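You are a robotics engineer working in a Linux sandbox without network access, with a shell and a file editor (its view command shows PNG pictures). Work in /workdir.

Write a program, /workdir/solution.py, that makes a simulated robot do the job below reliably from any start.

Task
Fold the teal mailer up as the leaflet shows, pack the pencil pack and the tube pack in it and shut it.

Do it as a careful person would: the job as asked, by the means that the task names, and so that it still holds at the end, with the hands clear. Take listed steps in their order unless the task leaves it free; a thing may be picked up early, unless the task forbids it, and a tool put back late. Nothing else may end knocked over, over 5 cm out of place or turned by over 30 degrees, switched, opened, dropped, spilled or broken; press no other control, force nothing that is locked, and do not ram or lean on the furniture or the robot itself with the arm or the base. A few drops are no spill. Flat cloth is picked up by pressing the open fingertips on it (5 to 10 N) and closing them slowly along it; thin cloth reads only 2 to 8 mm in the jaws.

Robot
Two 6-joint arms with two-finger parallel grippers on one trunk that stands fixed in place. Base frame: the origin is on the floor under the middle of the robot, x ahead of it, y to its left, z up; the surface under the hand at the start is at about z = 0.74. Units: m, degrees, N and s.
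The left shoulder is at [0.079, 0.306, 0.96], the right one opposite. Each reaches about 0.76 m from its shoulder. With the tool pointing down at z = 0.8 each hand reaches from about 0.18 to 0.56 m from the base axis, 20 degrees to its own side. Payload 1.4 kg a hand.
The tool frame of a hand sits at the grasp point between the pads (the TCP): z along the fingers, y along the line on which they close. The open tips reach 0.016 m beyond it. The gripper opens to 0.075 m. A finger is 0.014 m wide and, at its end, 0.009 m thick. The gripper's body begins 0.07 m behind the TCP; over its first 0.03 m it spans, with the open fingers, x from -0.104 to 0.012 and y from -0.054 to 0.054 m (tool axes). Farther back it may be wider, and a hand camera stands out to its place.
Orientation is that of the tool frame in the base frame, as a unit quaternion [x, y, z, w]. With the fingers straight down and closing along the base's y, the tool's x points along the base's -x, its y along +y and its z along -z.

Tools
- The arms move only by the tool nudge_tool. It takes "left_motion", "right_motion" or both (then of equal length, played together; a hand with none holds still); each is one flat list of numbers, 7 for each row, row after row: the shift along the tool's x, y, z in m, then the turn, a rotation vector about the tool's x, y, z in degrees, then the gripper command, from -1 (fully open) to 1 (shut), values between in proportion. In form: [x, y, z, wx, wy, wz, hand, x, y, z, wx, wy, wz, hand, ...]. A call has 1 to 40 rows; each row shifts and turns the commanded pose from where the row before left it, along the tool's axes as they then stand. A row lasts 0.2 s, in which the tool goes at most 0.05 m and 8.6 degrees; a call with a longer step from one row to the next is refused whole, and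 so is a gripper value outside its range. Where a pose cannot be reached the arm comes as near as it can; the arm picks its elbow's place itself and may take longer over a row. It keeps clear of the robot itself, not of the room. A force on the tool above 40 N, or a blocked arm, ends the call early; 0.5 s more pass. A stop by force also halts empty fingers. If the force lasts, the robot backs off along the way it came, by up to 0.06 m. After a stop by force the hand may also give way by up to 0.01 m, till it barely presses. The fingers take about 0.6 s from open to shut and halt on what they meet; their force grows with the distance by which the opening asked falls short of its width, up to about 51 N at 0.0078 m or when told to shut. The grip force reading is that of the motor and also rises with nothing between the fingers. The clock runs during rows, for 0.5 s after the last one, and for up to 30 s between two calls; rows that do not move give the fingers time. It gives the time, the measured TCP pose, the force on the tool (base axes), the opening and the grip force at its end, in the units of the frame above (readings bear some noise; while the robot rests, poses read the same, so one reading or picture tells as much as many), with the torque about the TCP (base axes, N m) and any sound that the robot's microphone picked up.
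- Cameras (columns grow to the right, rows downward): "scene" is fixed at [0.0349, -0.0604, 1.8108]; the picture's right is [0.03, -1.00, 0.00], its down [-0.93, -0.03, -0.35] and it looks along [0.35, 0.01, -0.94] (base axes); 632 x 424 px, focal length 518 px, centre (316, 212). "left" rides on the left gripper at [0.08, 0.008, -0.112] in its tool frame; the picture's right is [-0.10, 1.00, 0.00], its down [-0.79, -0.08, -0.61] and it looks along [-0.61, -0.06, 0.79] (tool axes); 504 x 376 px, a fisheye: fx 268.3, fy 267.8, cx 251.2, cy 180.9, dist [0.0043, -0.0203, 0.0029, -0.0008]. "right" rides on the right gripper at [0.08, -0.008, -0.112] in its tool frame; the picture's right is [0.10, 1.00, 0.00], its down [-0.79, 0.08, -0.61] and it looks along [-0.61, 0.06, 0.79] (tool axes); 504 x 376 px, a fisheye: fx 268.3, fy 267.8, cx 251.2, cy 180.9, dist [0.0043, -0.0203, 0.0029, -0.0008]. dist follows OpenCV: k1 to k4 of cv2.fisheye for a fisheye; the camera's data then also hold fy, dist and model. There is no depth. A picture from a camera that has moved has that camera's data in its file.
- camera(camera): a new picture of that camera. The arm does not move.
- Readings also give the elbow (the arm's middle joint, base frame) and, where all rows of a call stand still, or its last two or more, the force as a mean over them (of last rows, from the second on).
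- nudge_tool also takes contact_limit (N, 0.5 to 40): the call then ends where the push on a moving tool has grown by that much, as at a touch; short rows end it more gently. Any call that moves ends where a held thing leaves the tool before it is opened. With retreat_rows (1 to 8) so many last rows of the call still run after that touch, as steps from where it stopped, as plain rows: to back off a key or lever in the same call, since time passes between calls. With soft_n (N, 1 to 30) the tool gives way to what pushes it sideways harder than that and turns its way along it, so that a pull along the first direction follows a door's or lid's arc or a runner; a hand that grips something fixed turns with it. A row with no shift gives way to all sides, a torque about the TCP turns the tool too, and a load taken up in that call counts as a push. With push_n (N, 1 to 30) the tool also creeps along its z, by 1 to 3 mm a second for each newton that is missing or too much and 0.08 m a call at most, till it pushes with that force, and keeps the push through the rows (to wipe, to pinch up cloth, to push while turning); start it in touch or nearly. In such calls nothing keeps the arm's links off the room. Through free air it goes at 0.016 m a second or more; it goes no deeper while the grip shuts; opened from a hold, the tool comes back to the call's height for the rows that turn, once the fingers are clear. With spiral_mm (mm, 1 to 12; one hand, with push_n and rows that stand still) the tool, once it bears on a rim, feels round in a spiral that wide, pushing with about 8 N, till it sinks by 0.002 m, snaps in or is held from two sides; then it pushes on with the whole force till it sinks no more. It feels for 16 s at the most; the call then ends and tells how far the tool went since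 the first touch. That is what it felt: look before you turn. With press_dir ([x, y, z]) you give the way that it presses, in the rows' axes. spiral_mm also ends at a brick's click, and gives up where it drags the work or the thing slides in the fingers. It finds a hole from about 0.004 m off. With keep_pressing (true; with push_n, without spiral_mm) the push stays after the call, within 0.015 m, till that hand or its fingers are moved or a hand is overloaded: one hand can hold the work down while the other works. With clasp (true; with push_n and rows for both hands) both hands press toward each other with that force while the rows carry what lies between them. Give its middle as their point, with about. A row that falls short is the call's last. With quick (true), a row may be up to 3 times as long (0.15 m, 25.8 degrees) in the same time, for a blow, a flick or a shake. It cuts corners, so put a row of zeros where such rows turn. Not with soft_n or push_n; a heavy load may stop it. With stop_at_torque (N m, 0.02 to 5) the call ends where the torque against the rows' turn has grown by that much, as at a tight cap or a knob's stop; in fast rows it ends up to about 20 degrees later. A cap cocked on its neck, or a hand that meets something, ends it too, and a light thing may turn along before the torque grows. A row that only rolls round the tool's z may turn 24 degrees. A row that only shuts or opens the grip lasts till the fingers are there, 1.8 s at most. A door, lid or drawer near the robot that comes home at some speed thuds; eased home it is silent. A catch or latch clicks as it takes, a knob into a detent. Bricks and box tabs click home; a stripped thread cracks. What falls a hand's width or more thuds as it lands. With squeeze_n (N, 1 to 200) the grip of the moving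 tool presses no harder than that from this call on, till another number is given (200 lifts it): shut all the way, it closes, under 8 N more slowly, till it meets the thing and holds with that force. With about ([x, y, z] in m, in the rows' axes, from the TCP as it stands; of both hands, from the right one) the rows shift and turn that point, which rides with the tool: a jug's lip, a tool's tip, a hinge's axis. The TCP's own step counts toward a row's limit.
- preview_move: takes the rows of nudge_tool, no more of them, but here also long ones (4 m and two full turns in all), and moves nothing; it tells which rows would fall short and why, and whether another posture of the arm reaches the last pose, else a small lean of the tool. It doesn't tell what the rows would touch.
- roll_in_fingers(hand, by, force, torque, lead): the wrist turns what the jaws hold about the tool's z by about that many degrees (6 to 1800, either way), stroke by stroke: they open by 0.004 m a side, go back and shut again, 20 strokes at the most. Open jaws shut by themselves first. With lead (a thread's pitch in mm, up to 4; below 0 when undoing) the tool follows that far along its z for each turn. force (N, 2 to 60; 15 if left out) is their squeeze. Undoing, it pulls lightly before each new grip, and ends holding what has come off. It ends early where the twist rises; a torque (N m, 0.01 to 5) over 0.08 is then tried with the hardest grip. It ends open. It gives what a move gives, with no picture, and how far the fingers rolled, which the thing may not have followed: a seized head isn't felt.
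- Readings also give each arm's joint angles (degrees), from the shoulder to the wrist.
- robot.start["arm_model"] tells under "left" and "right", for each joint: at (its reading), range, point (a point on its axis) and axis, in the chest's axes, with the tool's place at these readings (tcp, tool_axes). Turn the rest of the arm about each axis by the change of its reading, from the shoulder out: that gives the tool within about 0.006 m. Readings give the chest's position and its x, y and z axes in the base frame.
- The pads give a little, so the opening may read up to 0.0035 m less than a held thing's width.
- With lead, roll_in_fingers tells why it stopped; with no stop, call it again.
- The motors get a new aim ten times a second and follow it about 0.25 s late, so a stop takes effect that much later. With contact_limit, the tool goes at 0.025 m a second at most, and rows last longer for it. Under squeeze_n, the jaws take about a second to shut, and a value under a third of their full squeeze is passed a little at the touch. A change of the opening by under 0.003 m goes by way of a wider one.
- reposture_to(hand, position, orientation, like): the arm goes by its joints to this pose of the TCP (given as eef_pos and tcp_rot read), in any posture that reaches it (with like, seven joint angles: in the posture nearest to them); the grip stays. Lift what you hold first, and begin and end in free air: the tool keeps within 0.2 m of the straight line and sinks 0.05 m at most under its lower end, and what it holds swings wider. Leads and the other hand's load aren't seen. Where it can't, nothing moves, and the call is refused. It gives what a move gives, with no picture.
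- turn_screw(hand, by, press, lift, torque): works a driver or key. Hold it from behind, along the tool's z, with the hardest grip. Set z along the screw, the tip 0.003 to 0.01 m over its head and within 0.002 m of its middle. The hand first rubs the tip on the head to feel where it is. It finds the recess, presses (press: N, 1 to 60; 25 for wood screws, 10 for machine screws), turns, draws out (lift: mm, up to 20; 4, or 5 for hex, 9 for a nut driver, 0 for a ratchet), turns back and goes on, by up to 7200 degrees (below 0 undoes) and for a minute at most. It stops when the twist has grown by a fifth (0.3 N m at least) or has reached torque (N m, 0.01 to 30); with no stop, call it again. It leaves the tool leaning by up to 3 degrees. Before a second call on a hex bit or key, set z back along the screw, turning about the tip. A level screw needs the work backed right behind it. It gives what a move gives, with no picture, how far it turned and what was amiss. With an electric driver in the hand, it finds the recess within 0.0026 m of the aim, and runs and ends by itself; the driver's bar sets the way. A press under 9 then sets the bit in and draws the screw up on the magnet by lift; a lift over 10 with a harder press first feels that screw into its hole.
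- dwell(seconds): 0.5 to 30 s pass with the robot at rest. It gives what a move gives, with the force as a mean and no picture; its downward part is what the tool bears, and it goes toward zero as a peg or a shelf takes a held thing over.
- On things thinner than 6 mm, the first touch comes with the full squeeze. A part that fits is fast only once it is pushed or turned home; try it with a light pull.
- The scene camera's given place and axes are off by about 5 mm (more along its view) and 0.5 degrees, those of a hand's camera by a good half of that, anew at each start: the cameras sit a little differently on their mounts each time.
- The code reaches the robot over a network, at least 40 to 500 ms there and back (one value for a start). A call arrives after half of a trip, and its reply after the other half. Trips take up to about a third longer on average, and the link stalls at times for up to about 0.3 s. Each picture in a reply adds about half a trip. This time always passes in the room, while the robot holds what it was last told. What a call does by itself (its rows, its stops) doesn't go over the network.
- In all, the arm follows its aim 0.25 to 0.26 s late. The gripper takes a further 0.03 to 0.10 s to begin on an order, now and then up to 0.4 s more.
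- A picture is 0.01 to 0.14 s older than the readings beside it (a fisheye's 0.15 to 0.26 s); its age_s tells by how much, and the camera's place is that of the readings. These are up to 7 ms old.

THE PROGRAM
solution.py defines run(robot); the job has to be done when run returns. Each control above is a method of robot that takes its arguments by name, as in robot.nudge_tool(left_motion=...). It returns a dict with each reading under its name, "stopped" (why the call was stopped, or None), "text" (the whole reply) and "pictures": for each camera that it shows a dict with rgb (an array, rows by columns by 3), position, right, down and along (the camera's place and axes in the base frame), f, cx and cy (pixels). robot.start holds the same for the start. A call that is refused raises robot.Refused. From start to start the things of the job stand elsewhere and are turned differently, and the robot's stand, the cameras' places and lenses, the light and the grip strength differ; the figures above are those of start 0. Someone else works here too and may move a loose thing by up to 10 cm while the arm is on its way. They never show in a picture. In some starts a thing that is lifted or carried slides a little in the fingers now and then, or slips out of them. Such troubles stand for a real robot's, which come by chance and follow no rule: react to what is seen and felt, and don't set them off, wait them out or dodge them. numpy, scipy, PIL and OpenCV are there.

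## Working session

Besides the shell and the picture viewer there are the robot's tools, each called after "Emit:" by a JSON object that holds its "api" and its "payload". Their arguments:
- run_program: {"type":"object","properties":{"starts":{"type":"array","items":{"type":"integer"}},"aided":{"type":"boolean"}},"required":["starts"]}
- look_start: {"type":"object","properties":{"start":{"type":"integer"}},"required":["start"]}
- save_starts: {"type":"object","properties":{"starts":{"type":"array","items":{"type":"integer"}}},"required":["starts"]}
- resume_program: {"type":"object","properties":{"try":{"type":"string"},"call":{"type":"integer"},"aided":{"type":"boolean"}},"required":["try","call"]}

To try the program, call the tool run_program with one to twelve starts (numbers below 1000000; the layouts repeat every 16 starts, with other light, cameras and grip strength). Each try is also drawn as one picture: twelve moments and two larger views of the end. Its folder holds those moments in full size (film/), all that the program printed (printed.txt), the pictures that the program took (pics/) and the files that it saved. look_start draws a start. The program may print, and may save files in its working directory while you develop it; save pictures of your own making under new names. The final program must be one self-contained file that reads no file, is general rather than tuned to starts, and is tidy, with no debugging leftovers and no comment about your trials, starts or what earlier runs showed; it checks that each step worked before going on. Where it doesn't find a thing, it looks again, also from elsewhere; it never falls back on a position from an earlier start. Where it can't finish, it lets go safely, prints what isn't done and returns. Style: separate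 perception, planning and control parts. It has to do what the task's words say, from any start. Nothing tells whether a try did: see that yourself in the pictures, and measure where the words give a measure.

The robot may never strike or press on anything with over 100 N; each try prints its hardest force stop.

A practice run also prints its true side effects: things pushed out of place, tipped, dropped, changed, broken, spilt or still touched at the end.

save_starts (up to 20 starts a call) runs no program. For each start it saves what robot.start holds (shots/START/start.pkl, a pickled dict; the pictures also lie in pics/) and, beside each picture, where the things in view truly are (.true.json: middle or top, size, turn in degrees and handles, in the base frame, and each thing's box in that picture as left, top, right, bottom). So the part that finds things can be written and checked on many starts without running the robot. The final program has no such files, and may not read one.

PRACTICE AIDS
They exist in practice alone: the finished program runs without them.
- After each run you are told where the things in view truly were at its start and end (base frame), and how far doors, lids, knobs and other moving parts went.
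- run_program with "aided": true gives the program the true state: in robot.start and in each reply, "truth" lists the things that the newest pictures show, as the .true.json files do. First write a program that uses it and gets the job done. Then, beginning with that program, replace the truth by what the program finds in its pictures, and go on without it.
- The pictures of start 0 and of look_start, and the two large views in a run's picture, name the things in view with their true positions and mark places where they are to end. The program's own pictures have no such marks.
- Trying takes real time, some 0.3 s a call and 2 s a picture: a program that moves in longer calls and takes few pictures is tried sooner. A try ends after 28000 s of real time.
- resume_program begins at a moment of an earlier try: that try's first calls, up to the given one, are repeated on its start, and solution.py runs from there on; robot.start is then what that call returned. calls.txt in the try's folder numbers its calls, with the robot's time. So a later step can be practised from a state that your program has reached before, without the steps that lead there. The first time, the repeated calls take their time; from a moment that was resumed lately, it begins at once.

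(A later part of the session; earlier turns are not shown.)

```bash
cd /workdir; cat src/c_control.py dev/lab.py dev/ops.py
```

```text
from b2_planning import *
# ======================================================================================
# Control
# ======================================================================================


class Arm:
    """What one arm was told and what it read, and how both differ from where the tool truly is."""

    def __init__(self, hand, belief, reply):
        self.hand, self.belief, self.kinematics = hand, belief, KINEMATICS[hand]
        self.local, self.drift = np.zeros(6), np.zeros(6)
        self.take(reply)
        self.restart(self.width)

    def take(self, reply):
        self.read = pose(reply[self.hand + "_eef_pos"], Rotation.from_quat(reply[self.hand + "_tcp_rot"]).as_matrix())
        q = self.kinematics.solve(self.read)
        self.q = np.radians(np.delete(reply[self.hand + "_joint angles"], 2)) if q is None else q
        self.width = reply[self.hand + "_gripper_width"]
        self.force = np.array(reply[self.hand + "_force"])

    def restart(self, opening):
        self.told, self.way = self.read, Way(self.pose, opening)

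    @property
    def offsets(self):
        return self.belief.x[Belief.JOINTS[self.hand]]

    @property
    def pose(self):
        return nudged(self.kinematics.forward(self.q + self.offsets), self.local)

    def joints_for(self, T):
        q = self.kinematics.solve(nudged(T, -self.local))
        if q is None or (q - self.offsets < Kinematics.LOW).any() or (q - self.offsets > Kinematics.HIGH).any():
            raise Setback(f"the {self.hand} hand cannot reach {np.round(T[:3, 3], 3)}")
        return q - self.offsets

    def rows(self, ways, shift, degrees, hold):
        """Commanded poses and grips along the ways, led on for the joints' friction and give."""
        path, last = [], self.way
        for way in ways:
            way.opening = last.opening if way.opening is None else way.opening
            count = max(steps(last.T, way.T, shift, degrees), int(np.linalg.norm(way.force - last.force) / 5) + 1)
            path += [last.toward(way, (i + 1) / count) for i in range(count)]
            last = way
        joints = [self.joints_for(way.T) for way in [self.way] + path]
        rows, told = [], self.told
        for way, before, q in zip(path, joints, joints[1:]):
            self.drift = np.clip(self.drift + (q - before) / np.radians(0.1), -1, 1)
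            aim = self.kinematics.forward(q + SAG + STICTION * self.drift + self.kinematics.jacobian(q).T @ way.wrench() / STIFFNESS)
            count = steps(told, aim, 0.049, 8.5)
            grip = float(np.clip(1 - 2 * way.opening / OPEN, -1, 1))
            rows += [(between(told, aim, (i + 1) / count), grip) for i in range(count)]
            told = aim
        self.way = last
        return rows + rows[-1:] * hold


class Rig:
    """The robot's two arms and three cameras."""

    def __init__(self, robot):
        self.robot, self.belief = robot, Belief()
        self.random = np.random.default_rng(0)
        self.arms = {hand: Arm(hand, self.belief, robot.start) for hand in HANDS}
        self.mounts = {hand: find_mount(Picture(robot.start["pictures"][hand]), hand) for hand in HANDS}

    def move(self, ways, shift=0.04, degrees=8, hold=0, **options):
        """Move one hand or both along their ways."""
        rows = {hand: self.arms[hand].rows(way if isinstance(way, list) else [way], shift, degrees, hold)
                for hand, way in ways.items()}
        length = max(map(len, rows.values()))
        for first in range(0, length, 40):
            motions = {}
            for hand, path in rows.items():
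                arm, numbers = self.arms[hand], []
                for T, grip in (path + path[-1:] * (length - len(path)))[first:first + 40]:
                    step = inverse(arm.told) @ T
                    numbers += [*step[:3, 3], *np.degrees(log_rot(step[:3, :3])), grip]
                    arm.told = T
                motions[hand + "_motion"] = [round(float(n), 6) for n in numbers]
            self._take(self.robot.nudge_tool(**motions, **options))

    def obstacles(self):
        return mailer_points(self.belief.place(), self.belief.x[Belief.ANGLES])

    def route(self, hand, goal):
        arm = self.arms[hand]
        goal.opening = arm.way.opening if goal.opening is None else goal.opening
        return route(hand, arm.way, goal, self.obstacles(), self.arms[OTHER[hand]].pose)

    def _take(self, reply):
        trouble = reply["stopped"]
        for hand, arm in self.arms.items():
            arm.take(reply)
            short = [reply[key] for key in reply if key.startswith(hand) and "out of reach" in key]
            if reply["stopped"] or short:
                arm.restart(arm.way.opening)
                trouble = trouble or f"the {hand} hand fell short: {short[0]}"
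        if trouble:
            raise Setback(trouble)

    def sight(self, camera):
        picture = Picture(self.robot.camera(camera=camera)["pictures"][camera])
        arms = {hand: (arm.q, arm.width) for hand, arm in self.arms.items()}
        return Sighting(self.belief, picture, arms, *((camera, self.mounts[camera]) if camera in HANDS else ()))

    def accept(self, sighting, x, P):
        """Take over a fit; the arms' ways keep meaning the poses that the arms are in."""
        before = {hand: arm.pose for hand, arm in self.arms.items()}
        self.belief.x, self.belief.P = x, P
        if sighting.hand:
            self.arms[sighting.hand].local = x[Belief.LOCAL].copy()
        for hand, arm in self.arms.items():
            arm.way.T = arm.pose @ inverse(before[hand]) @ arm.way.T

    def look(self, camera):
        sighting = self.sight(camera)
        x, P, outline, match = sighting.fit(self.random)
        self.accept(sighting, x, P)
        return sighting, outline, match
"""dev harness: logs, prints truth"""
import sys,pickle; sys.path.insert(0,'/workdir/dev')
from viz import *
from c_control import *
class Spy:
    def __init__(s,r): s.r=r; s.start=r.start; s.n=0; s.ang={}; s.M=None; s.tilt=0; s.things={}; s.last=r.start; s.log=[]; s.note(r.start); s.Refused=r.Refused
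    def note(s,res):
        s.fresh=set()
        for t in res.get('truth',[]):
            n=t['name'].replace('teal mailer ',''); s.things[n]=t
            if n in NAMES: s.ang[NAMES[n]]=t['now']; s.fresh.add(NAMES[n])
            if n=='teal mailer': s.M=table_pose(*t['centre'][:2],t['yaw']); s.tilt=t['tilt']; s.z=t['centre'][2]
        if 'left_eef_pos' in res: s.last=res
    def __getattr__(s,k):
        def call(**kw):
            res=getattr(s.r,k)(**kw); s.n+=1; s.note(res)
            if 'sound' in res or 'heard' in res.get('text',''): print('   SOUND',[(k,v) for k,v in res.items() if 'sound' in k or 'heard' in k])
            if k=='camera': s.log.append(dict(n=s.n,cam=kw['camera'],pic=res['pictures'][kw['camera']],state={k:v for k,v in s.last.items() if k not in('text','pictures','truth')},ang=dict(s.ang),fresh=s.fresh,M=s.M,tilt=s.tilt,things=dict(s.things)))
            return res
        return call
f0=lambda v:'['+' '.join('%.0f'%x for x in v)+']'
class Lab(Rig):
    def __init__(g,robot,state=None):
        g.spy=Spy(robot)
        if state:
            g.robot,g.belief,g.random=g.spy,Belief(),np.random.default_rng(0); g.arms={h:Arm(h,g.belief,robot.start) for h in HANDS}
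        else: super().__init__(g.spy)
        g.views=[]; g.flex=[]; g.cheat=True
        if state:
            d=pickle.load(open(state,'rb')); g.belief.x,g.belief.P,g.mounts=d['x'],d['P'],d['mounts']
            for h,a in g.arms.items(): a.local,a.drift,a.told,a.way=d[h]
            for k,v in d['ang'].items(): g.spy.ang.setdefault(k,v)
            g.spy.n=d['n']; g.spy.M=d['M'] if g.spy.M is None else g.spy.M
    def _take(g,reply):
        if not reply['stopped']:
            for h,a in g.arms.items(): g.flex.append((h,a.told,read_T(reply,h),np.r_[reply[h+'_force'],reply[h+'_ft_torque']],a.drift.copy(),a.way.force.copy()))
        super()._take(reply)
    def mark(g,name):
        pickle.dump(dict(x=g.belief.x,P=g.belief.P,mounts=g.mounts,ang=g.spy.ang,n=g.spy.n,M=g.spy.M,**{h:(a.local,a.drift,a.told,a.way) for h,a in g.arms.items()}),open(name+'.st','wb')); print('MARK',name,g.spy.n)
    def truth_prior(g):
        g.belief.expect_place(g.spy.M,.001,.6)
        for k,v in g.spy.ang.items(): g.belief.expect_angle(k,v,1.5 if k in g.spy.fresh or abs(v)<1 else 8)
    def look(g,c):
        if g.cheat:
            pic=Picture(g.robot.camera(camera=c)['pictures'][c]); g.truth_prior()
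            s=Sighting(g.belief,pic,{h:(a.q,a.width) for h,a in g.arms.items()},*((c,g.mounts[c]) if c in HANDS else ()))
            x,P,o,m=s.fit(g.random); g.accept(s,x,P)
        else: s,o,m=super().look(c)
        print('   look',c,len(m),'%.2f'%(m>.4).mean(),'local',f0(g.belief.x[40:43]*1e3),np.degrees(g.belief.x[43:]).round(1))
        Image.fromarray(overlay(s,g.belief.x,o,m,1.25 if c in HANDS else 1,'%d'%g.spy.n)).save('v%03d.png'%g.spy.n)
        return s,o,m
    def obstacles(g):
        if g.cheat: g.truth_prior()
        return super().obstacles()
    @property
    def M(g): return g.spy.M if g.cheat else g.belief.place()
    def st(g,tag,hands='lr',only=None):
        s=g.spy; M=s.M; out=[]
        for h,a in g.arms.items():
            if h[0] in hands:
                p=a.way.point; now=apply(inverse(M)@a.pose,p); want=apply(inverse(M)@a.way.T,p)
                out.append('|%s%s e%s F%s w%.0f g%.0f'%(h[0].upper(),f0(now*1e3),f0((now-want)*1e3),f0(M[:3,:3].T@a.force),a.width*1e3,s.last[h+'_gripper_force']))
        ang=' '.join('%s=%.0f%s'%(k,v,'' if k in s.fresh else '*') for k,v in sorted(s.ang.items()) if (abs(v)>1.5 if only is None else any(o in k for o in only)))
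        print(s.n,tag,'t%.0f'%s.last['time'],f0([*M[:2,3]*1e3,yaw_of(M)])+('' if not s.tilt else 'tilt%d'%s.tilt),ang,*out)
    def snap(g,c,name=None):
        Image.fromarray(g.robot.camera(camera=c)['pictures'][c]['rgb']).save((name or 's%03d'%g.spy.n)+'.png')
    def save(g): pickle.dump(dict(log=g.spy.log,flex=g.flex,mounts=g.mounts),open('log.pkl','wb'))
def lab(robot,fn,state=None):
    g=Lab(robot,state)
    try: fn(g)
    except Setback as e: print('SETBACK',e); g.st('end')
    finally: g.save()
from lab import *
def lean_R(out,cam,lean):
    """closing axis along out; the hand's body leans toward out"""
    return turn(np.cross(UP,out),lean)@frame(-UP,np.asarray(cam,float))
def ysign(out,cam): return np.sign(frame(-UP,np.asarray(cam,float))[:,1]@out)
def toward_robot(M,axis):
    axis=np.asarray(axis,float); return axis*-np.sign((M[:3,:3]@axis)[0])
def here(g,h,M,point): return apply(inverse(M)@g.arms[h].pose,point)
def park(g,*hands,z=.93):
    g.move({h:g.route(h,Way(pose([.30,.36*SIDE[h],z],frame(-UP,-EX)))) for h in hands})
def goto(g,h,way,rise=0.):
    g.move({h:g.route(h,way)})
def drag(g,h,p,cam,M1,N=16,op=.062):
    M=g.M; R=frame(-UP,np.asarray(cam,float)); p=np.array(p,float); pt=np.array([0,0,TIP])
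    g.move({h:g.route(h,reach(M,p+[0,0,.07],R,opening=op))+[reach(M,p+[0,0,.03],R)]}); g.look(h); M=g.M
    g.move({h:[reach(M,p+[0,0,.008],R),reach(M,p+[0,0,.003],R,force=[0,0,-N])]},shift=.008); g.st('press',h[0])
    n=steps(M@pose(p),M1@pose(p),.06,25); sgn=np.sign(wrap(yaw_of(M1)-yaw_of(M)))
    for k in range(n):
        w=here(g,h,M,pt)[2]; ways=[]
        for t in (k+np.arange(1,6)/5)/n:
            Mk=between(M,M1,t); v=Mk[:3,:3].T@(apply(Mk,p)-apply(between(M,M1,t-.01),p)); om=np.radians(wrap(yaw_of(M1)-yaw_of(M)))*.01*.06
            d=np.hypot(np.linalg.norm(v),om)+1e-9
            ways.append(reach(Mk,p+[0,0,w],R,force=v/d*.37*N+[0,0,-N],torque=UP*om/d*.06*.37*N))
        g.move({h:ways},shift=.012,degrees=5); g.st('drag',h[0])
    T=g.arms[h].pose; g.move({h:[Way(T,force=[0,0,-N/2]),Way(T),Way(shifted(T,[0,0,.07]))]},shift=.015); g.st('up',h[0])
def pinch(g,h,p,out,length,amax=42,N=27,S=9,a0=-3.5,cam=None):
    M=g.M; out=np.array(out,float); cam=toward_robot(M,np.cross(out,UP)) if cam is None else cam; d=OPEN
    p=np.array(p,float)+out*(length+.006-d-FINGER); sg=ysign(out,cam)
    pt=lambda dd: np.array([0,-sg*(dd/2+FINGER),TIP])
    def P(a,w,N=0,dd=d,op=None,q=None): return reach(M,(p if q is None else q)+[0,0,w],lean_R(out,cam,-a),pt(dd),dd if op is None else op,[0,0,-N])
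    arm=g.arms[h]; now=lambda: here(g,h,M,pt(arm.width))
    g.move({h:g.route(h,P(a0,.07))+[P(a0,.022)]}); g.look(h); M=g.M
    g.move({h:P(a0,.010)},shift=.004); p-=(now()-p)*[1,1,0]*.7
    g.move({h:P(a0,.003,1)},shift=.002); g.st('touch',h[0])
    q=now(); g.move({h:[P(a0,0,N/2,q=q),P(a0,0,N,q=q)]}); g.st('press',h[0])
    g.move({h:P(a0,0,N,d-.005,length-.002,now())},squeeze_n=S,hold=4); g.st('squeeze',h[0])
    for a in np.linspace(a0,amax,5)[1:]:
        g.move({h:P(a,0,N,arm.width,length-.006,now())},degrees=3); g.st('lift',h[0])
    q=now()
    g.move({h:[P(amax,0,N*.6,arm.width,length-.006,q),P(amax,0,N*.6,arm.width,d,q)]},hold=3,squeeze_n=200)
    g.move({h:[P(amax,0,0,q=q),P(amax,.004,q=q),P(amax-5,.025,q=q),P(0,.08,q=q)]},shift=.02); g.st('open',h[0])
def holder(g,h,p,out,lean=35,N=20,cam=None,look=True):
    """closed fingers press at p, the hand leaning toward out"""
    M=g.M; out=np.array(out,float); cam=toward_robot(M,np.cross(out,UP)) if cam is None else cam; p=np.array(p,float)
    R=lean_R(out,cam,lean); pt=np.array([0,ysign(out,cam)*FINGER,TIP]); p=p+out*FINGER*cosd(lean)
    g.move({h:g.route(h,reach(M,p+[0,0,.09],R,pt,0))+[reach(M,p+[0,0,.03],R,pt,0)]})
    if look: g.look(h); M=g.M
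    g.move({h:reach(M,p+[0,0,.003],R,pt,0,[0,0,-2])},shift=.006)
    g.move({h:reach(M,here(g,h,M,pt),R,pt,0,[0,0,-N])}); g.st('hold',h[0])
def lift_off(g,h,up=.03,back=.08):
    a=g.arms[h]; T=a.pose
    return [Way(T,point=a.way.point),Way(shifted(T,UP*up)),Way(shifted(T,UP*up-T[:3,2]*back))]
class Sweeper:
    def __init__(s,g,h,hinge,out,cam=None):
        s.g,s.h,s.M,s.out=g,h,g.M,np.array(out,float); s.hinge=np.array(hinge,float)+[0,0,.0015]
        s.cam=toward_robot(s.M,np.cross(s.out,UP)) if cam is None else cam; s.pt=np.array([0,-ysign(s.out,s.cam)*FINGER,TIP])
    def at(s,x,w,lean,F=(0,0)): return reach(s.M,s.hinge+s.out*x+UP*w,lean_R(s.out,s.cam,lean),s.pt,0,s.out*F[0]+UP*F[1])
    def polar(s,r,a,lean,F=0,Fr=0): return s.at(r*cosd(a),r*sind(a),lean,(-F*sind(a)-Fr*cosd(a),F*cosd(a)-Fr*sind(a)))
    def now(s):
        d=here(s.g,s.h,s.g.M,s.pt)-s.hinge; return 'r%.0f a%.0f'%(np.hypot(d@s.out,d[2])*1e3,np.degrees(np.arctan2(d[2],d@s.out))%360)
def clear_of_body(T):
    P=apply(T,[[0,0,.009],[.092,0,-.123],[-.05,0,-.09],[-.044,0,-.166]])
    d=np.hypot(np.maximum(P[:,0]-.153,0),np.maximum(P[:,2]-.86,0))-[.025,.025,.07,.08]
    return min(d.min(),np.hypot(T[0,3]-.06,abs(T[1,3])-.3)-.2)
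GRIPS=np.array([(s*u,v,3) for s in (1,-1) for u,v in ((60,25),(60,-25),(55,-80),(55,80),(45,160),(40,232),(106,78),(106,-78),(117,28),(117,-28),(182,22),(182,-22),(100,170))])*MM
def drag_R(h,p):
    home=unit((KINEMATICS[h].shoulder-p)*[1,1,0]+[0,.15*SIDE[h],0]); return lean_R(home,np.cross(home,UP)*-SIDE[h],22)
def plan_drag(M,M1):
    n=12; path=[between(M,M1,k/n) for k in range(n+1)]; far={}
    for h in HANDS:
        for i,p in enumerate(GRIPS):
            R=drag_R(h,apply(M,p)); k=0
            for Mk in path:
                q=apply(Mk,p); T=pose(q-R[:,2]*TIP,R)
                if q[0]<.32 or KINEMATICS[h].margin(T)<12 or clear_of_body(T)<.025 or (k==0 and KINEMATICS[h].margin(shifted(T,UP*.08))<5): break
                k+=1
            far[h,i]=k
    best=None
    for i,a in enumerate(GRIPS):
        for j,b in enumerate(GRIPS):
            k=min(far['left',i],far['right',j]); d=np.array([apply(Mk,a)-apply(Mk,b) for Mk in path[:k]]).reshape(-1,3)
            ok=d[:,1]>.13; k=k if ok.all() else int(ok.argmin())
            if k>1:
                sc=k+min(np.linalg.norm(a-b),.25)*3
                if best is None or sc>best[0]: best=(sc,path[k-1],a,b)
    return best
def drag2(g,M1,N=8):
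    M=g.M; _,M2,a,b=plan_drag(M,M1); P={'left':a,'right':b}; R={h:drag_R(h,apply(M,P[h])) for h in HANDS}; I=np.eye(4); print('drag',a,b,yaw_of(M2))
    pt={h:np.array([0,FINGER*-np.sign(R[h][2,1]),TIP]) for h in HANDS}
    W=lambda h,Mk,w,F=(0,0,0): reach(I,apply(Mk,P[h])+UP*w,R[h],pt[h],0,F)
    g.move({h:g.route(h,W(h,M,.08))+[W(h,M,.03)] for h in HANDS})
    for h in HANDS: g.look(h)
    M=g.M
    g.move({h:[W(h,M,.004),W(h,M,0,-UP*N)] for h in HANDS},shift=.008); g.st('press')
    n=max(steps(M@pose(P[h]),M2@pose(P[h]),.018,40) for h in HANDS)
    for k in range(n+1):
        ways={}; A,B=between(M,M2,k/n),between(M,M2,min(k+1,n)/n)
        for h in HANDS:
            now=here(g,h,I,pt[h]); step=apply(B,P[h])-apply(A,P[h]); lag=(apply(A,P[h])-now)*[1,1,0]
            F=unit(apply(B,P[h])-apply(between(M,M2,min(k,n-1)/n),P[h]))*.4*N+200*lag
            ways[h]=reach(I,now+step,R[h],pt[h],0,F-UP*N)
            if k%2==0: print('      ',h[0],'lag',f0(lag*1e3),'F',f0(-g.arms[h].force),end='')
        g.move(ways,shift=.01)
        if k%2==0: print('',f0([*g.M[:2,3]*1e3,yaw_of(g.M)]),f0([*B[:2,3]*1e3,yaw_of(B)]))
    g.move({h:lift_off(g,h,.06,.02) for h in HANDS},shift=.02); g.st('up')
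```

```bash
cd /workdir; cat dev/ops2.py dev/clear.py dev/feas.py dev/viz.py dev/mont.py; cat solution.py
```

```text
from feas import *
class Section:
    """x outward from a crease, w up; the hand closes across the crease"""
    def __init__(s,name,h,sign,along,beta=0):
        H,o,s.L,_=FLAP[name]; s.name,s.h,s.beta=name,h,beta; s.out=np.r_[o,0.]; ax=np.cross(s.out,UP); s.cam=ax*sign; s.H=np.r_[H,0]+ax*along; s.sg=ysign(s.out,s.cam)
    def pt(s,off): return np.array([0,s.sg*off,TIP])
    def way(s,M,x,w,lean,off=0,op=None,F=(0,0),beta=0):
        return reach(M,s.H+s.out*x+UP*w,lean_R(s.out,s.cam,lean)@turn(EY,beta),s.pt(off),op,s.out*F[0]+UP*F[1])
    def now(s,g,M,off):
        d=here(g,s.h,M,s.pt(off))-s.H; return d@s.out,d[2]
    def lean(s,g,M):
        y=(inverse(M)@g.arms[s.h].pose)[:3,1]*s.sg; return -np.degrees(np.arctan2(y[2],y@s.out))
    def held(s,M,t,r,up=0,N=0,op=0.):
        return s.way(M,r*cosd(t),CARD/2+up+r*sind(t),90-t,0,op,(0,-N),s.beta)
def best_pinch(M,name,hands=HANDS,N=26):
    res=[]
    for h in hands:
        for sg in (1,-1):
            for a in FLAP[name][3]:
                s=Section(name,h,sg,a); res.append((min([ease(h,s.way(M,.02,0,l).T,-UP*N) for l in (3,-20,-40)]+[ease(h,s.way(M,.02,.07,0).T)]),s))
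    m,s=max(res,key=lambda r:r[0]); print('pinch',name,s.h,s.cam,s.H,'margin %.0f'%m); return s
def best_clamp(name,path,hands=HANDS,betas=(0,)):
    res=[]
    for h in hands:
        for sg in (1,-1):
            for a in FLAP[name][3]:
                for b in betas:
                    s=Section(name,h,sg,a,b); res.append((min([ease(h,s.held(M,t,s.L-.02).T) for M,t in path]+[ease(h,s.way(path[0][0],s.L+.012,w,38,.026,beta=b).T) for w in (0,.07)]),s))
    m,s=max(res,key=lambda r:r[0]); print('clamp',name,s.h,s.cam,s.H,s.beta,'margin %.0f'%m); return s
def pinch2(g,s,amax=42,N=26,S=12,a0=-2.5,steps_=1):
    h=s.h; arm=g.arms[h]; M=g.M; d=OPEN; x=s.L+.006-d-FINGER; off=lambda dd:-(dd/2+FINGER)
    g.move({h:g.route(h,s.way(M,x,.07,-a0,off(d),d))+[s.way(M,x,.022,-a0,off(d))]}); g.look(h); M=g.M
    g.move({h:s.way(M,x,.010,-a0,off(d))},shift=.004); x-=(s.now(g,M,off(d))[0]-x)*.7
    g.move({h:s.way(M,x,.003,-a0,off(d),F=(0,-1))},shift=.002); g.st('touch',h[0])
    x,w=s.now(g,M,off(d)); g.move({h:[s.way(M,x,.002,-a0,off(d),F=(0,-N))]}); g.st('press lean %.1f'%s.lean(g,M),h[0])
    x,w=s.now(g,M,off(d)); g.move({h:s.way(M,x,w,-a0,off(d-.005),s.L-.005,(0,-N))},squeeze_n=S,hold=4); g.st('squeeze lean %.1f'%s.lean(g,M),h[0])
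    for a in np.linspace(a0,amax,steps_+1)[1:]:
        x,w=s.now(g,M,off(arm.width)); g.move({h:s.way(M,x,w,-a,off(arm.width),s.L-.006,(0,-N))},degrees=4); g.st('lift lean %.1f'%s.lean(g,M),h[0])
    o=off(arm.width); x,w=s.now(g,M,o)
    g.move({h:s.way(M,x,w,-amax,o,d,(0,-N*.5))},hold=2,squeeze_n=200)
    g.move({h:[s.way(M,x,.003,-amax,o),s.way(M,x,.025,5-amax,o),s.way(M,x,.08,0,o)]},shift=.02); g.st('open',h[0])
def clamp(g,s,t0,depth=.018,lean=38,gap=.036):
    h=s.h; arm=g.arms[h]; M=g.M; r=s.L-depth; low=gap/2+FINGER
    ex,ew=s.L*cosd(t0)+.0015*sind(t0),s.L*sind(t0)
    w=max(.004,ew-depth*cosd(lean)-FINGER*sind(lean)-.002); x=ex-depth*sind(lean)+FINGER*cosd(lean)+.002
    W=lambda x,w: s.way(M,x,w,lean,low,gap,beta=s.beta)
    g.move({h:g.route(h,W(x+.03,.07))+[W(x+.03,w+.008)]}); g.look(h); M=g.M
    g.move({h:[W(x+.025,w),W(x,w)]},shift=.008); g.st('under',h[0])
    t=max(t0,90-lean)+5
    mid=s.way(M,x,w+.002,lean,.005+FINGER,.010,beta=s.beta)
    g.move({h:[W(x,w).toward(mid,k/3) for k in (1,2,3)]+[s.held(M,t,r,op=.005),s.held(M,t+5,r)]},degrees=3,hold=2); g.st('clamped',h[0])
    s.M,s.t,s.r=M,t+5,r
def bend(g,s,t,M1=None,up=0,N=1,hold=0,degrees=7):
    M1=s.M if M1 is None else M1; n=max(steps(s.M,M1,.03,8),int(abs(t-s.t)/8)+1)
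    g.move({s.h:[s.held(between(s.M,M1,k),s.t+(t-s.t)*k,s.r,up,N) for k in np.arange(1,n+1)/n]},degrees=degrees,hold=hold); s.M,s.t=M1,t
    g.st('bend %d lean %.0f'%(t,s.lean(g,s.M)),s.h[0])
def unclamp(g,s,gap=.03):
    g.move({s.h:s.held(s.M,s.t,s.r,op=gap)},hold=2); g.st('opened',s.h[0]); g.move({s.h:s.held(s.M,s.t,s.r+.05,op=gap)},shift=.02); g.st('off',s.h[0])
def polar(r,a): return r*cosd(a),r*sind(a)
BACK=[(235,70,40,0),(235,17,40,0),(188,16,42,0),(*polar(180,22),52,0),(*polar(140,52),52,.5),(*polar(90,78),48,1.5),(*polar(48,90),42,3),(*polar(43,120),40,4),(*polar(43,140),38,5),(*polar(43,158),38,6)]
def stroke_ways(s,M,table):
    out=[]
    for x,w,lean,F in table:
        a=np.degrees(np.arctan2(w,x)); out.append(s.way(M,x*MM,w*MM+CARD/2,lean,-FINGER,0,(-F*sind(a),F*cosd(a)),s.beta))
    return out
def hold_way(M,p,out,cam,lean,N=0,up=0,beta=0):
    out=np.array(out,float); R=lean_R(out,cam,lean)@turn(EY,beta)
    return reach(M,np.array(p,float)+UP*up,R,np.array([0,ysign(out,cam)*FINGER,TIP]),0,-UP*N)
def wease(h,w): return ease(h,w.T,w.force)
def regrip(g,s,t0,t=88,depth=.018,gap=.04,look=True):
    """clamp a standing wall from above"""
    h=s.h; arm=g.arms[h]; M=g.M; r=s.L-depth; x=(s.L-depth/2)*cosd(t0); w=r*sind(t0)
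    W=lambda up,op=gap: s.way(M,x,w+up,90-t,0,op,beta=s.beta)
    g.move({h:g.route(h,W(.06))+[W(.04)]})
    if look: g.look(h); M=g.M
    g.move({h:[W(0),W(0,gap*.6).toward(s.held(M,t,r,op=gap*.6),.3),s.held(M,t,r,op=.012),s.held(M,t,r)]},shift=.012,hold=3); g.st('clamped',h[0])
    s.M,s.t,s.r=M,t,r
def chain(s,M,th,phi,psi,d,op=0.,T=0,N=0):
    """s: back section. wall at th, lid at phi, tuck at psi (absolute); tip d beyond the tuck crease"""
    D=lambda a:np.array([cosd(a),sind(a)])
    p=WALL*D(th)+.0995*D(phi)+d*D(psi)
    return s.way(M,p[0],p[1]+CARD/2,90-psi,0,op,T*D(phi)-[0,N],s.beta)
from ops2 import *
from scipy.spatial import ConvexHull
def box(x,y,z): return np.array([[a,b,c] for a in x for b in y for c in z],float)
TIPB=box((-7,7),(0,8),(-12,16))
FING=np.array([[7,0,8],[7,7,8],[-13,0,8],[-13,5,8],[7,28,-57],[7,0,-57],[0,28,-72],[0,0,-72],[-42,0,-20],[-42,10,-20],[-100,0,-52],[-100,22,-57]],float)
BODY=[box((-104,12),(-54,54),(-70,-100)),box((-85,0),(-40,40),(-100,-200)),box((0,85),(-10,10),(-105,-122)),box((72,114),(-24,24),(-98,-145))]
EQ={id(s):ConvexHull(s*MM).equations for s in [TIPB,FING]+BODY}
def _samples():
    out=[]
    for p in PANELS:
        lo,hi=p.outline.min(0),p.outline.max(0); G=np.array([[u,v,0] for u in np.arange(lo[0],hi[0],.012) for v in np.arange(lo[1],hi[1],.012)]); G=G[p.contains(G)]
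        E=np.concatenate([np.linspace(a,b,max(2,int(np.linalg.norm(b-a)/.004))) for a,b in zip(p.outline,np.roll(p.outline,-1,0))])
        out.append(np.vstack([G,E]))
    return out
SAMP=_samples()
def cloud(ang):
    a=np.radians([ang.get(p.name,0) for p in PANELS[1:]]); P=panel_poses(pose(),a)
    return np.vstack([apply(T,S) for T,S in zip(P,SAMP)]),np.concatenate([[k]*len(S) for k,S in enumerate(SAMP)])
def gaps(T,op,C):
    """T tool pose in box frame -> dict part: (mm clearance, panel)"""
    pts,idx=C; L=(pts-T[:3,3])@T[:3,:3]; F=L.copy(); F[:,1]=abs(F[:,1])-op/2; res={}
    for name,solids,X in (('tip',[TIPB],F),('finger',[FING],F),('body',BODY[:2],L),('cam',BODY[2:],L)):
        d=np.min([(X@EQ[id(s)][:,:3].T+EQ[id(s)][:,3]).max(1) for s in solids],0)*1e3-1.5; k=d.argmin(); who=PANELS[idx[k]].name; v=d[k]
        V=np.vstack(solids)*MM
        if X is F: V=np.vstack([(V+[0,op/2,0])*[1,s,1] for s in (1,-1)])
        low=apply(T,V)[:,2].min()*1e3
        res[name]=(v,who) if v<low else (low,'table')
    return res
def show(r): return ' '.join('%s %.0f(%s)'%(k,*v) for k,v in r.items())
def aim(lu,lv,roll):
    """hand leaning by lu toward +u and lv toward +v; the camera points to azimuth roll (from +u)"""
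    L=np.hypot(lu,lv)+1e-9
    return turn(np.cross(UP,[lu/L,lv/L,0]) if L>1e-6 else EX,L)@frame(-UP,np.array([cosd(roll),sind(roll),0]))
def tip_corners(op=0.): return np.array([[x,y*(op/2+FINGER),TIP] for x in (-.007,.007) for y in (1,-1)])
def against(p,n,R,low):
    """closed tip beside the plane through p with normal n, centred on p, lowest corner at height low"""
    c=(tip_corners()-[0,0,TIP])@R.T; q=np.array(p,float); q[2]=low-c[:,2].min(); q=q-n*((q-p)@n)-n*(c@n).min()
    return q
def mirror(T,s):
    if s>0: return T
    A=np.diag([-1,1,1,1.]); return A@T@np.diag([1,-1,1,1.])
def ear_key(wall,al,r,lu,lv,roll,low=10,s=1):
    sv=1 if wall=='back' else -1; R=aim(lu,lv,roll)
    d=np.array([cosd(al),-sv*sind(al),0]); n=np.array([sind(al),sv*cosd(al),0])
    q=against(np.array([.085,sv*.0515,low*MM])+d*r*MM+n*CARD/2,n,R,low*MM); return mirror(pose(q-R[:,2]*TIP,R),s)
EARS={'back':[(-45,75,45,0,-115,60),(-50,70,45,0,-115,12),(-58,42,45,0,-115),(-20,36,42,8,-115),(20,32,40,0,-115),(60,31,38,-12,-115),(100,31,32,-22,-115),(135,31,28,-28,-115),(160,31,25,-32,-115)],
      'front':[(-25,50,35,-25,-140,70),(-25,40,35,-25,-140),(20,32,35,-20,-140),(60,31,35,-10,-140),(100,31,32,0,-140),(135,31,30,5,-140),(160,31,30,15,-140)]}
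def side_point(a1,a2,a3,rho):
    D=lambda a:np.array([cosd(a),0,sind(a)]); a=a1+a2+a3
    return np.array([.088,0,CARD/2])+.0583*D(a1)+.0067*D(a1+a2)+rho*MM*D(a)+CARD/2*D(a-90),D(a-90)
def side_key(a1,a2,a3,rho,lu,gap,v=-10,lv=-12,s=1):
    """inner finger's tip on the inner wall's outer face"""
    p,n=side_point(a1,a2,a3,rho); R=turn(EY,lu)@aim(0,lv,-90); sg=np.sign(R[0,1])
    c=np.array([[0,-sg*(gap*MM/2+y),TIP] for y in (0,FINGER)]); k=(c@R.T@n).argmin()
    return mirror(pose(p+[0,v*MM,0]-R@c[k],R),s)
SIDEK=[(8,5,3,32,42,0),(30,14,10,30,40,0),(60,20,15,28,38,20),(88,25,18,28,35,42),(90,35,32,28,35,45),(90,45,45,28,35,45),(90,57,57,28,27,39),(90,68,68,28,18,31),(90,82,82,28,6,18),(90,90,90,28,0,10)]
def front_hold(u,tilt,s=1,low=3.5):
    R=aim(-tilt,0,180); c=(tip_corners(.003)-[0,0,TIP])@R.T
    return mirror(pose(np.array([-u*MM,-.0515,low*MM-c[:,2].min()])-R[:,2]*TIP,R),s)
def ear_way(M,wall,k,s,F=0):
    sv=1 if wall=='back' else -1; n=np.array([s*sind(k[0]),sv*cosd(k[0]),0])
    return Way(M@ear_key(wall,*k[:5],*(k[5:] or (14,)),s=s),0,-F*(M[:3,:3]@n))
def ear_stroke(g,h,wall,s,only=('back','front','lid')):
    K=EARS[wall]; M=g.M
    g.move({h:g.route(h,ear_way(M,wall,K[0],s))}); g.look(h); M=g.M
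    n=3 if wall=='back' else 2
    g.move({h:[ear_way(M,wall,k,s) for k in K[1:n]]},shift=.015); g.st('at',h[0],only)
    g.move({h:[ear_way(M,wall,k,s,.8) for k in K[n:-3]]},shift=.012); g.st('mid',h[0],only)
    for k in K[-3:]: g.move({h:ear_way(M,wall,k,s,1.2)},shift=.012); g.st('%s %d'%(wall,k[0]),h[0],only)
    g.move({h:[ear_way(M,wall,k,s) for k in (K[-2],K[-3],(60,36,*K[-3][2:5]),(60,55,*K[-3][2:5],70))]},shift=.015); g.st('off',h[0],only)
EARS['back'][:3]=[(-45,75,45,0,-115,60),(-50,70,45,0,-115,14),(-56,43,45,0,-115,12)]
EARS['front'][-1]=(165,31,28,15,-140)
import sys; sys.path.insert(0,'/workdir/dev')
from ops import *
LAY={0:(.343,-.154,-101),1:(.432,.087,-90),2:(.414,0,67),3:(.352,0,-92),4:(.532,-.037,60),5:(.521,-.236,157),6:(.419,-.023,-88),7:(.317,.066,-131),8:(.302,-.113,-81),9:(.497,.101,-133),10:(.434,.147,-73),11:(.42,-.096,-115),12:(.364,-.069,-70),13:(.47,-.169,135),14:(.467,-.059,139),15:(.437,-.029,108)}
FLAP={'front':((0,-.0515),(0,-1),.058,(-.06,-.03,.03,.06)),'tuck':((0,.209),(0,1),.051,(-.035,0,.035)),'inner+':((.153,0),(1,0),.0565,(-.03,.03)),'inner-':((-.153,0),(-1,0),.0565,(-.03,.03)),
 'back':((0,.0515),(0,1),.058,(-.03,0,.03)),'wing+':((.077,.17),(1,0),.048,(0,)),'wing-':((-.077,.17),(-1,0),.048,(0,))}
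def ease(h,T,F=(0,0,0)):
    K=KINEMATICS[h]; m=K.margin(T)
    if m<0: return m
    q=K.solve(T); F=np.array(F,float); qc=q+K.jacobian(q).T@np.r_[F,np.cross(T[:3,2]*TIP,F)]/STIFFNESS
    Tc=K.forward(qc)
    return min(m,np.degrees(np.minimum(qc-K.LOW,K.HIGH-qc).min()),clear_of_body(Tc)*1e3,clear_of_body(T)*1e3)
def tool(M,p,out,cam,lean,beta=0):
    R=lean_R(out,cam,lean)@turn(EY,beta); return M@pose(p-R[:,2]*TIP,R)
def options(M,name,N=18):
    H,o,L,al=FLAP[name]; H=np.r_[H,0]; o=np.r_[o,0.]; ax=np.cross(o,UP); res=[]
    for h in HANDS:
        for s in (1,-1):
            for a in al:
                p=H+ax*a
                mp=min([ease(h,tool(M,p+o*.02,o,ax*s,l),-UP*N) for l in (3,-20,-38)]+[ease(h,tool(M,p+o*.02+UP*.07,o,ax*s,0))])
                mc=max((min(ease(h,tool(M,p+(o*cosd(t)+UP*sind(t))*.04,o,ax*s,90-t,b)) for t in (40,65,90)),b) for b in (-25,0,25))
                res.append((mp,mc[0],h,s,a,mc[1]))
    return max(r[0] for r in res),max(r[1] for r in res)
if __name__=='__main__':
    for k,l in LAY.items():
        M=table_pose(*l); print(k,l,' '.join('%s %d/%d'%(n,*options(M,n)) for n in FLAP))
import sys; sys.path.insert(0,'/workdir/src')
from b_perception import *
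from PIL import Image
np.set_printoptions(precision=4,suppress=True,linewidth=200)
def overlay(s,x,o=None,match=None,scale=2,text=''):
    if o is None: o,_=s.outline(x); match=np.ones(len(o.pixels))
    im=s.picture.rgb.copy(); edge=cv2.Canny(s.clear.astype(np.uint8)*255,50,100)>0; im[edge]=(90,90,255)
    im=cv2.resize(im,None,fx=scale,fy=scale,interpolation=cv2.INTER_CUBIC)
    for p,m,c in zip(o.pixels,match,o.crease):
        cv2.circle(im,tuple(int(round(a)) for a in (p+.5)*scale-.5),1,((255,255,0) if not c else (255,255,255)) if m>.4 else (255,0,0),-1)
    cv2.putText(im,text,(4,14),0,.5,(255,255,0)); return im
def sheet(ims,cols,out):
    h=max(i.shape[0] for i in ims); w=max(i.shape[1] for i in ims); S=np.zeros((h*((len(ims)+cols-1)//cols),w*cols,3),np.uint8)
    for k,i in enumerate(ims): S[k//cols*h:k//cols*h+i.shape[0],k%cols*w:k%cols*w+i.shape[1]]=i
    Image.fromarray(S).save(out)
def read_q(r,h): return np.radians(np.array(r[h+'_joint angles'])[[0,1,3,4,5,6]])
def read_T(r,h): return pose(r[h+'_eef_pos'],Rotation.from_quat(r[h+'_tcp_rot']).as_matrix())
def arms_of(r): return {h:(KINEMATICS[h].solve(read_T(r,h)),r[h+'_gripper_width']) for h in HANDS}
NAMES={'front wall':'front','back wall':'back','lid':'lid','tuck flap':'tuck'}
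for a,t in (('right','+'),('left','-')):
    NAMES.update({f'{a} front ear':'front ear'+t,f'{a} back ear':'back ear'+t,f'{a} lid wing':'wing'+t,f'{a} outer wall':'outer'+t,f'{a} wall top':'top'+t,f'{a} inner wall':'inner'+t})
import sys
from PIL import Image, ImageDraw
def mont(files,out,cols=3,scale=1.0,crop=None):
    ims=[Image.open(f).convert('RGB') for f in files]
    if crop: ims=[i.crop(crop) for i in ims]
    ims=[i.resize((int(i.width*scale),int(i.height*scale)),Image.LANCZOS) for i in ims]
    w=max(i.width for i in ims); h=max(i.height for i in ims)
    W=Image.new('RGB',(w*min(cols,len(ims)),h*((len(ims)+cols-1)//cols)))
    for k,(i,f) in enumerate(zip(ims,files)):
        ImageDraw.Draw(i).text((3,3),f.split('/')[-1][:-4],fill=(255,255,0)); W.paste(i,((k%cols)*w,(k//cols)*h))
    W.save(out)
if __name__=='__main__':
    mont(sys.argv[4:],sys.argv[1],int(sys.argv[2]),float(sys.argv[3]))
import sys; sys.path.insert(0,'/workdir/dev')
from clear import *
MC=table_pose(.40,0,-90)
def hold(M,op,N=0,low=3.5,up=0): return Way(shifted(M@front_hold(58,25,-1,low),UP*up),op,-UP*N)
def job(g):
    s=Section('front','right',-1,-.03,0); regrip(g,s,g.spy.ang['front'],depth=.022)
    bend(g,s,90,MC,up=.001,N=0); g.move({'right':s.held(MC,90,s.r,op=.035)},hold=1); M=g.M
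    g.move({'right':[hold(M,.035,0,20),hold(M,.035,0,7)]},shift=.012); g.st('astride','r')
    g.move({'right':hold(M,0,0,6)},hold=3); g.move({'right':hold(M,0,10)}); g.st('hold','r'); g.mark('canon')
    for wall in ('back','front'): ear_stroke(g,'left',wall,-1)
    g.snap('scene'); g.mark('ears')
def run(robot): lab(robot,job,'/workdir/runs/047_start11/walls.st')
```

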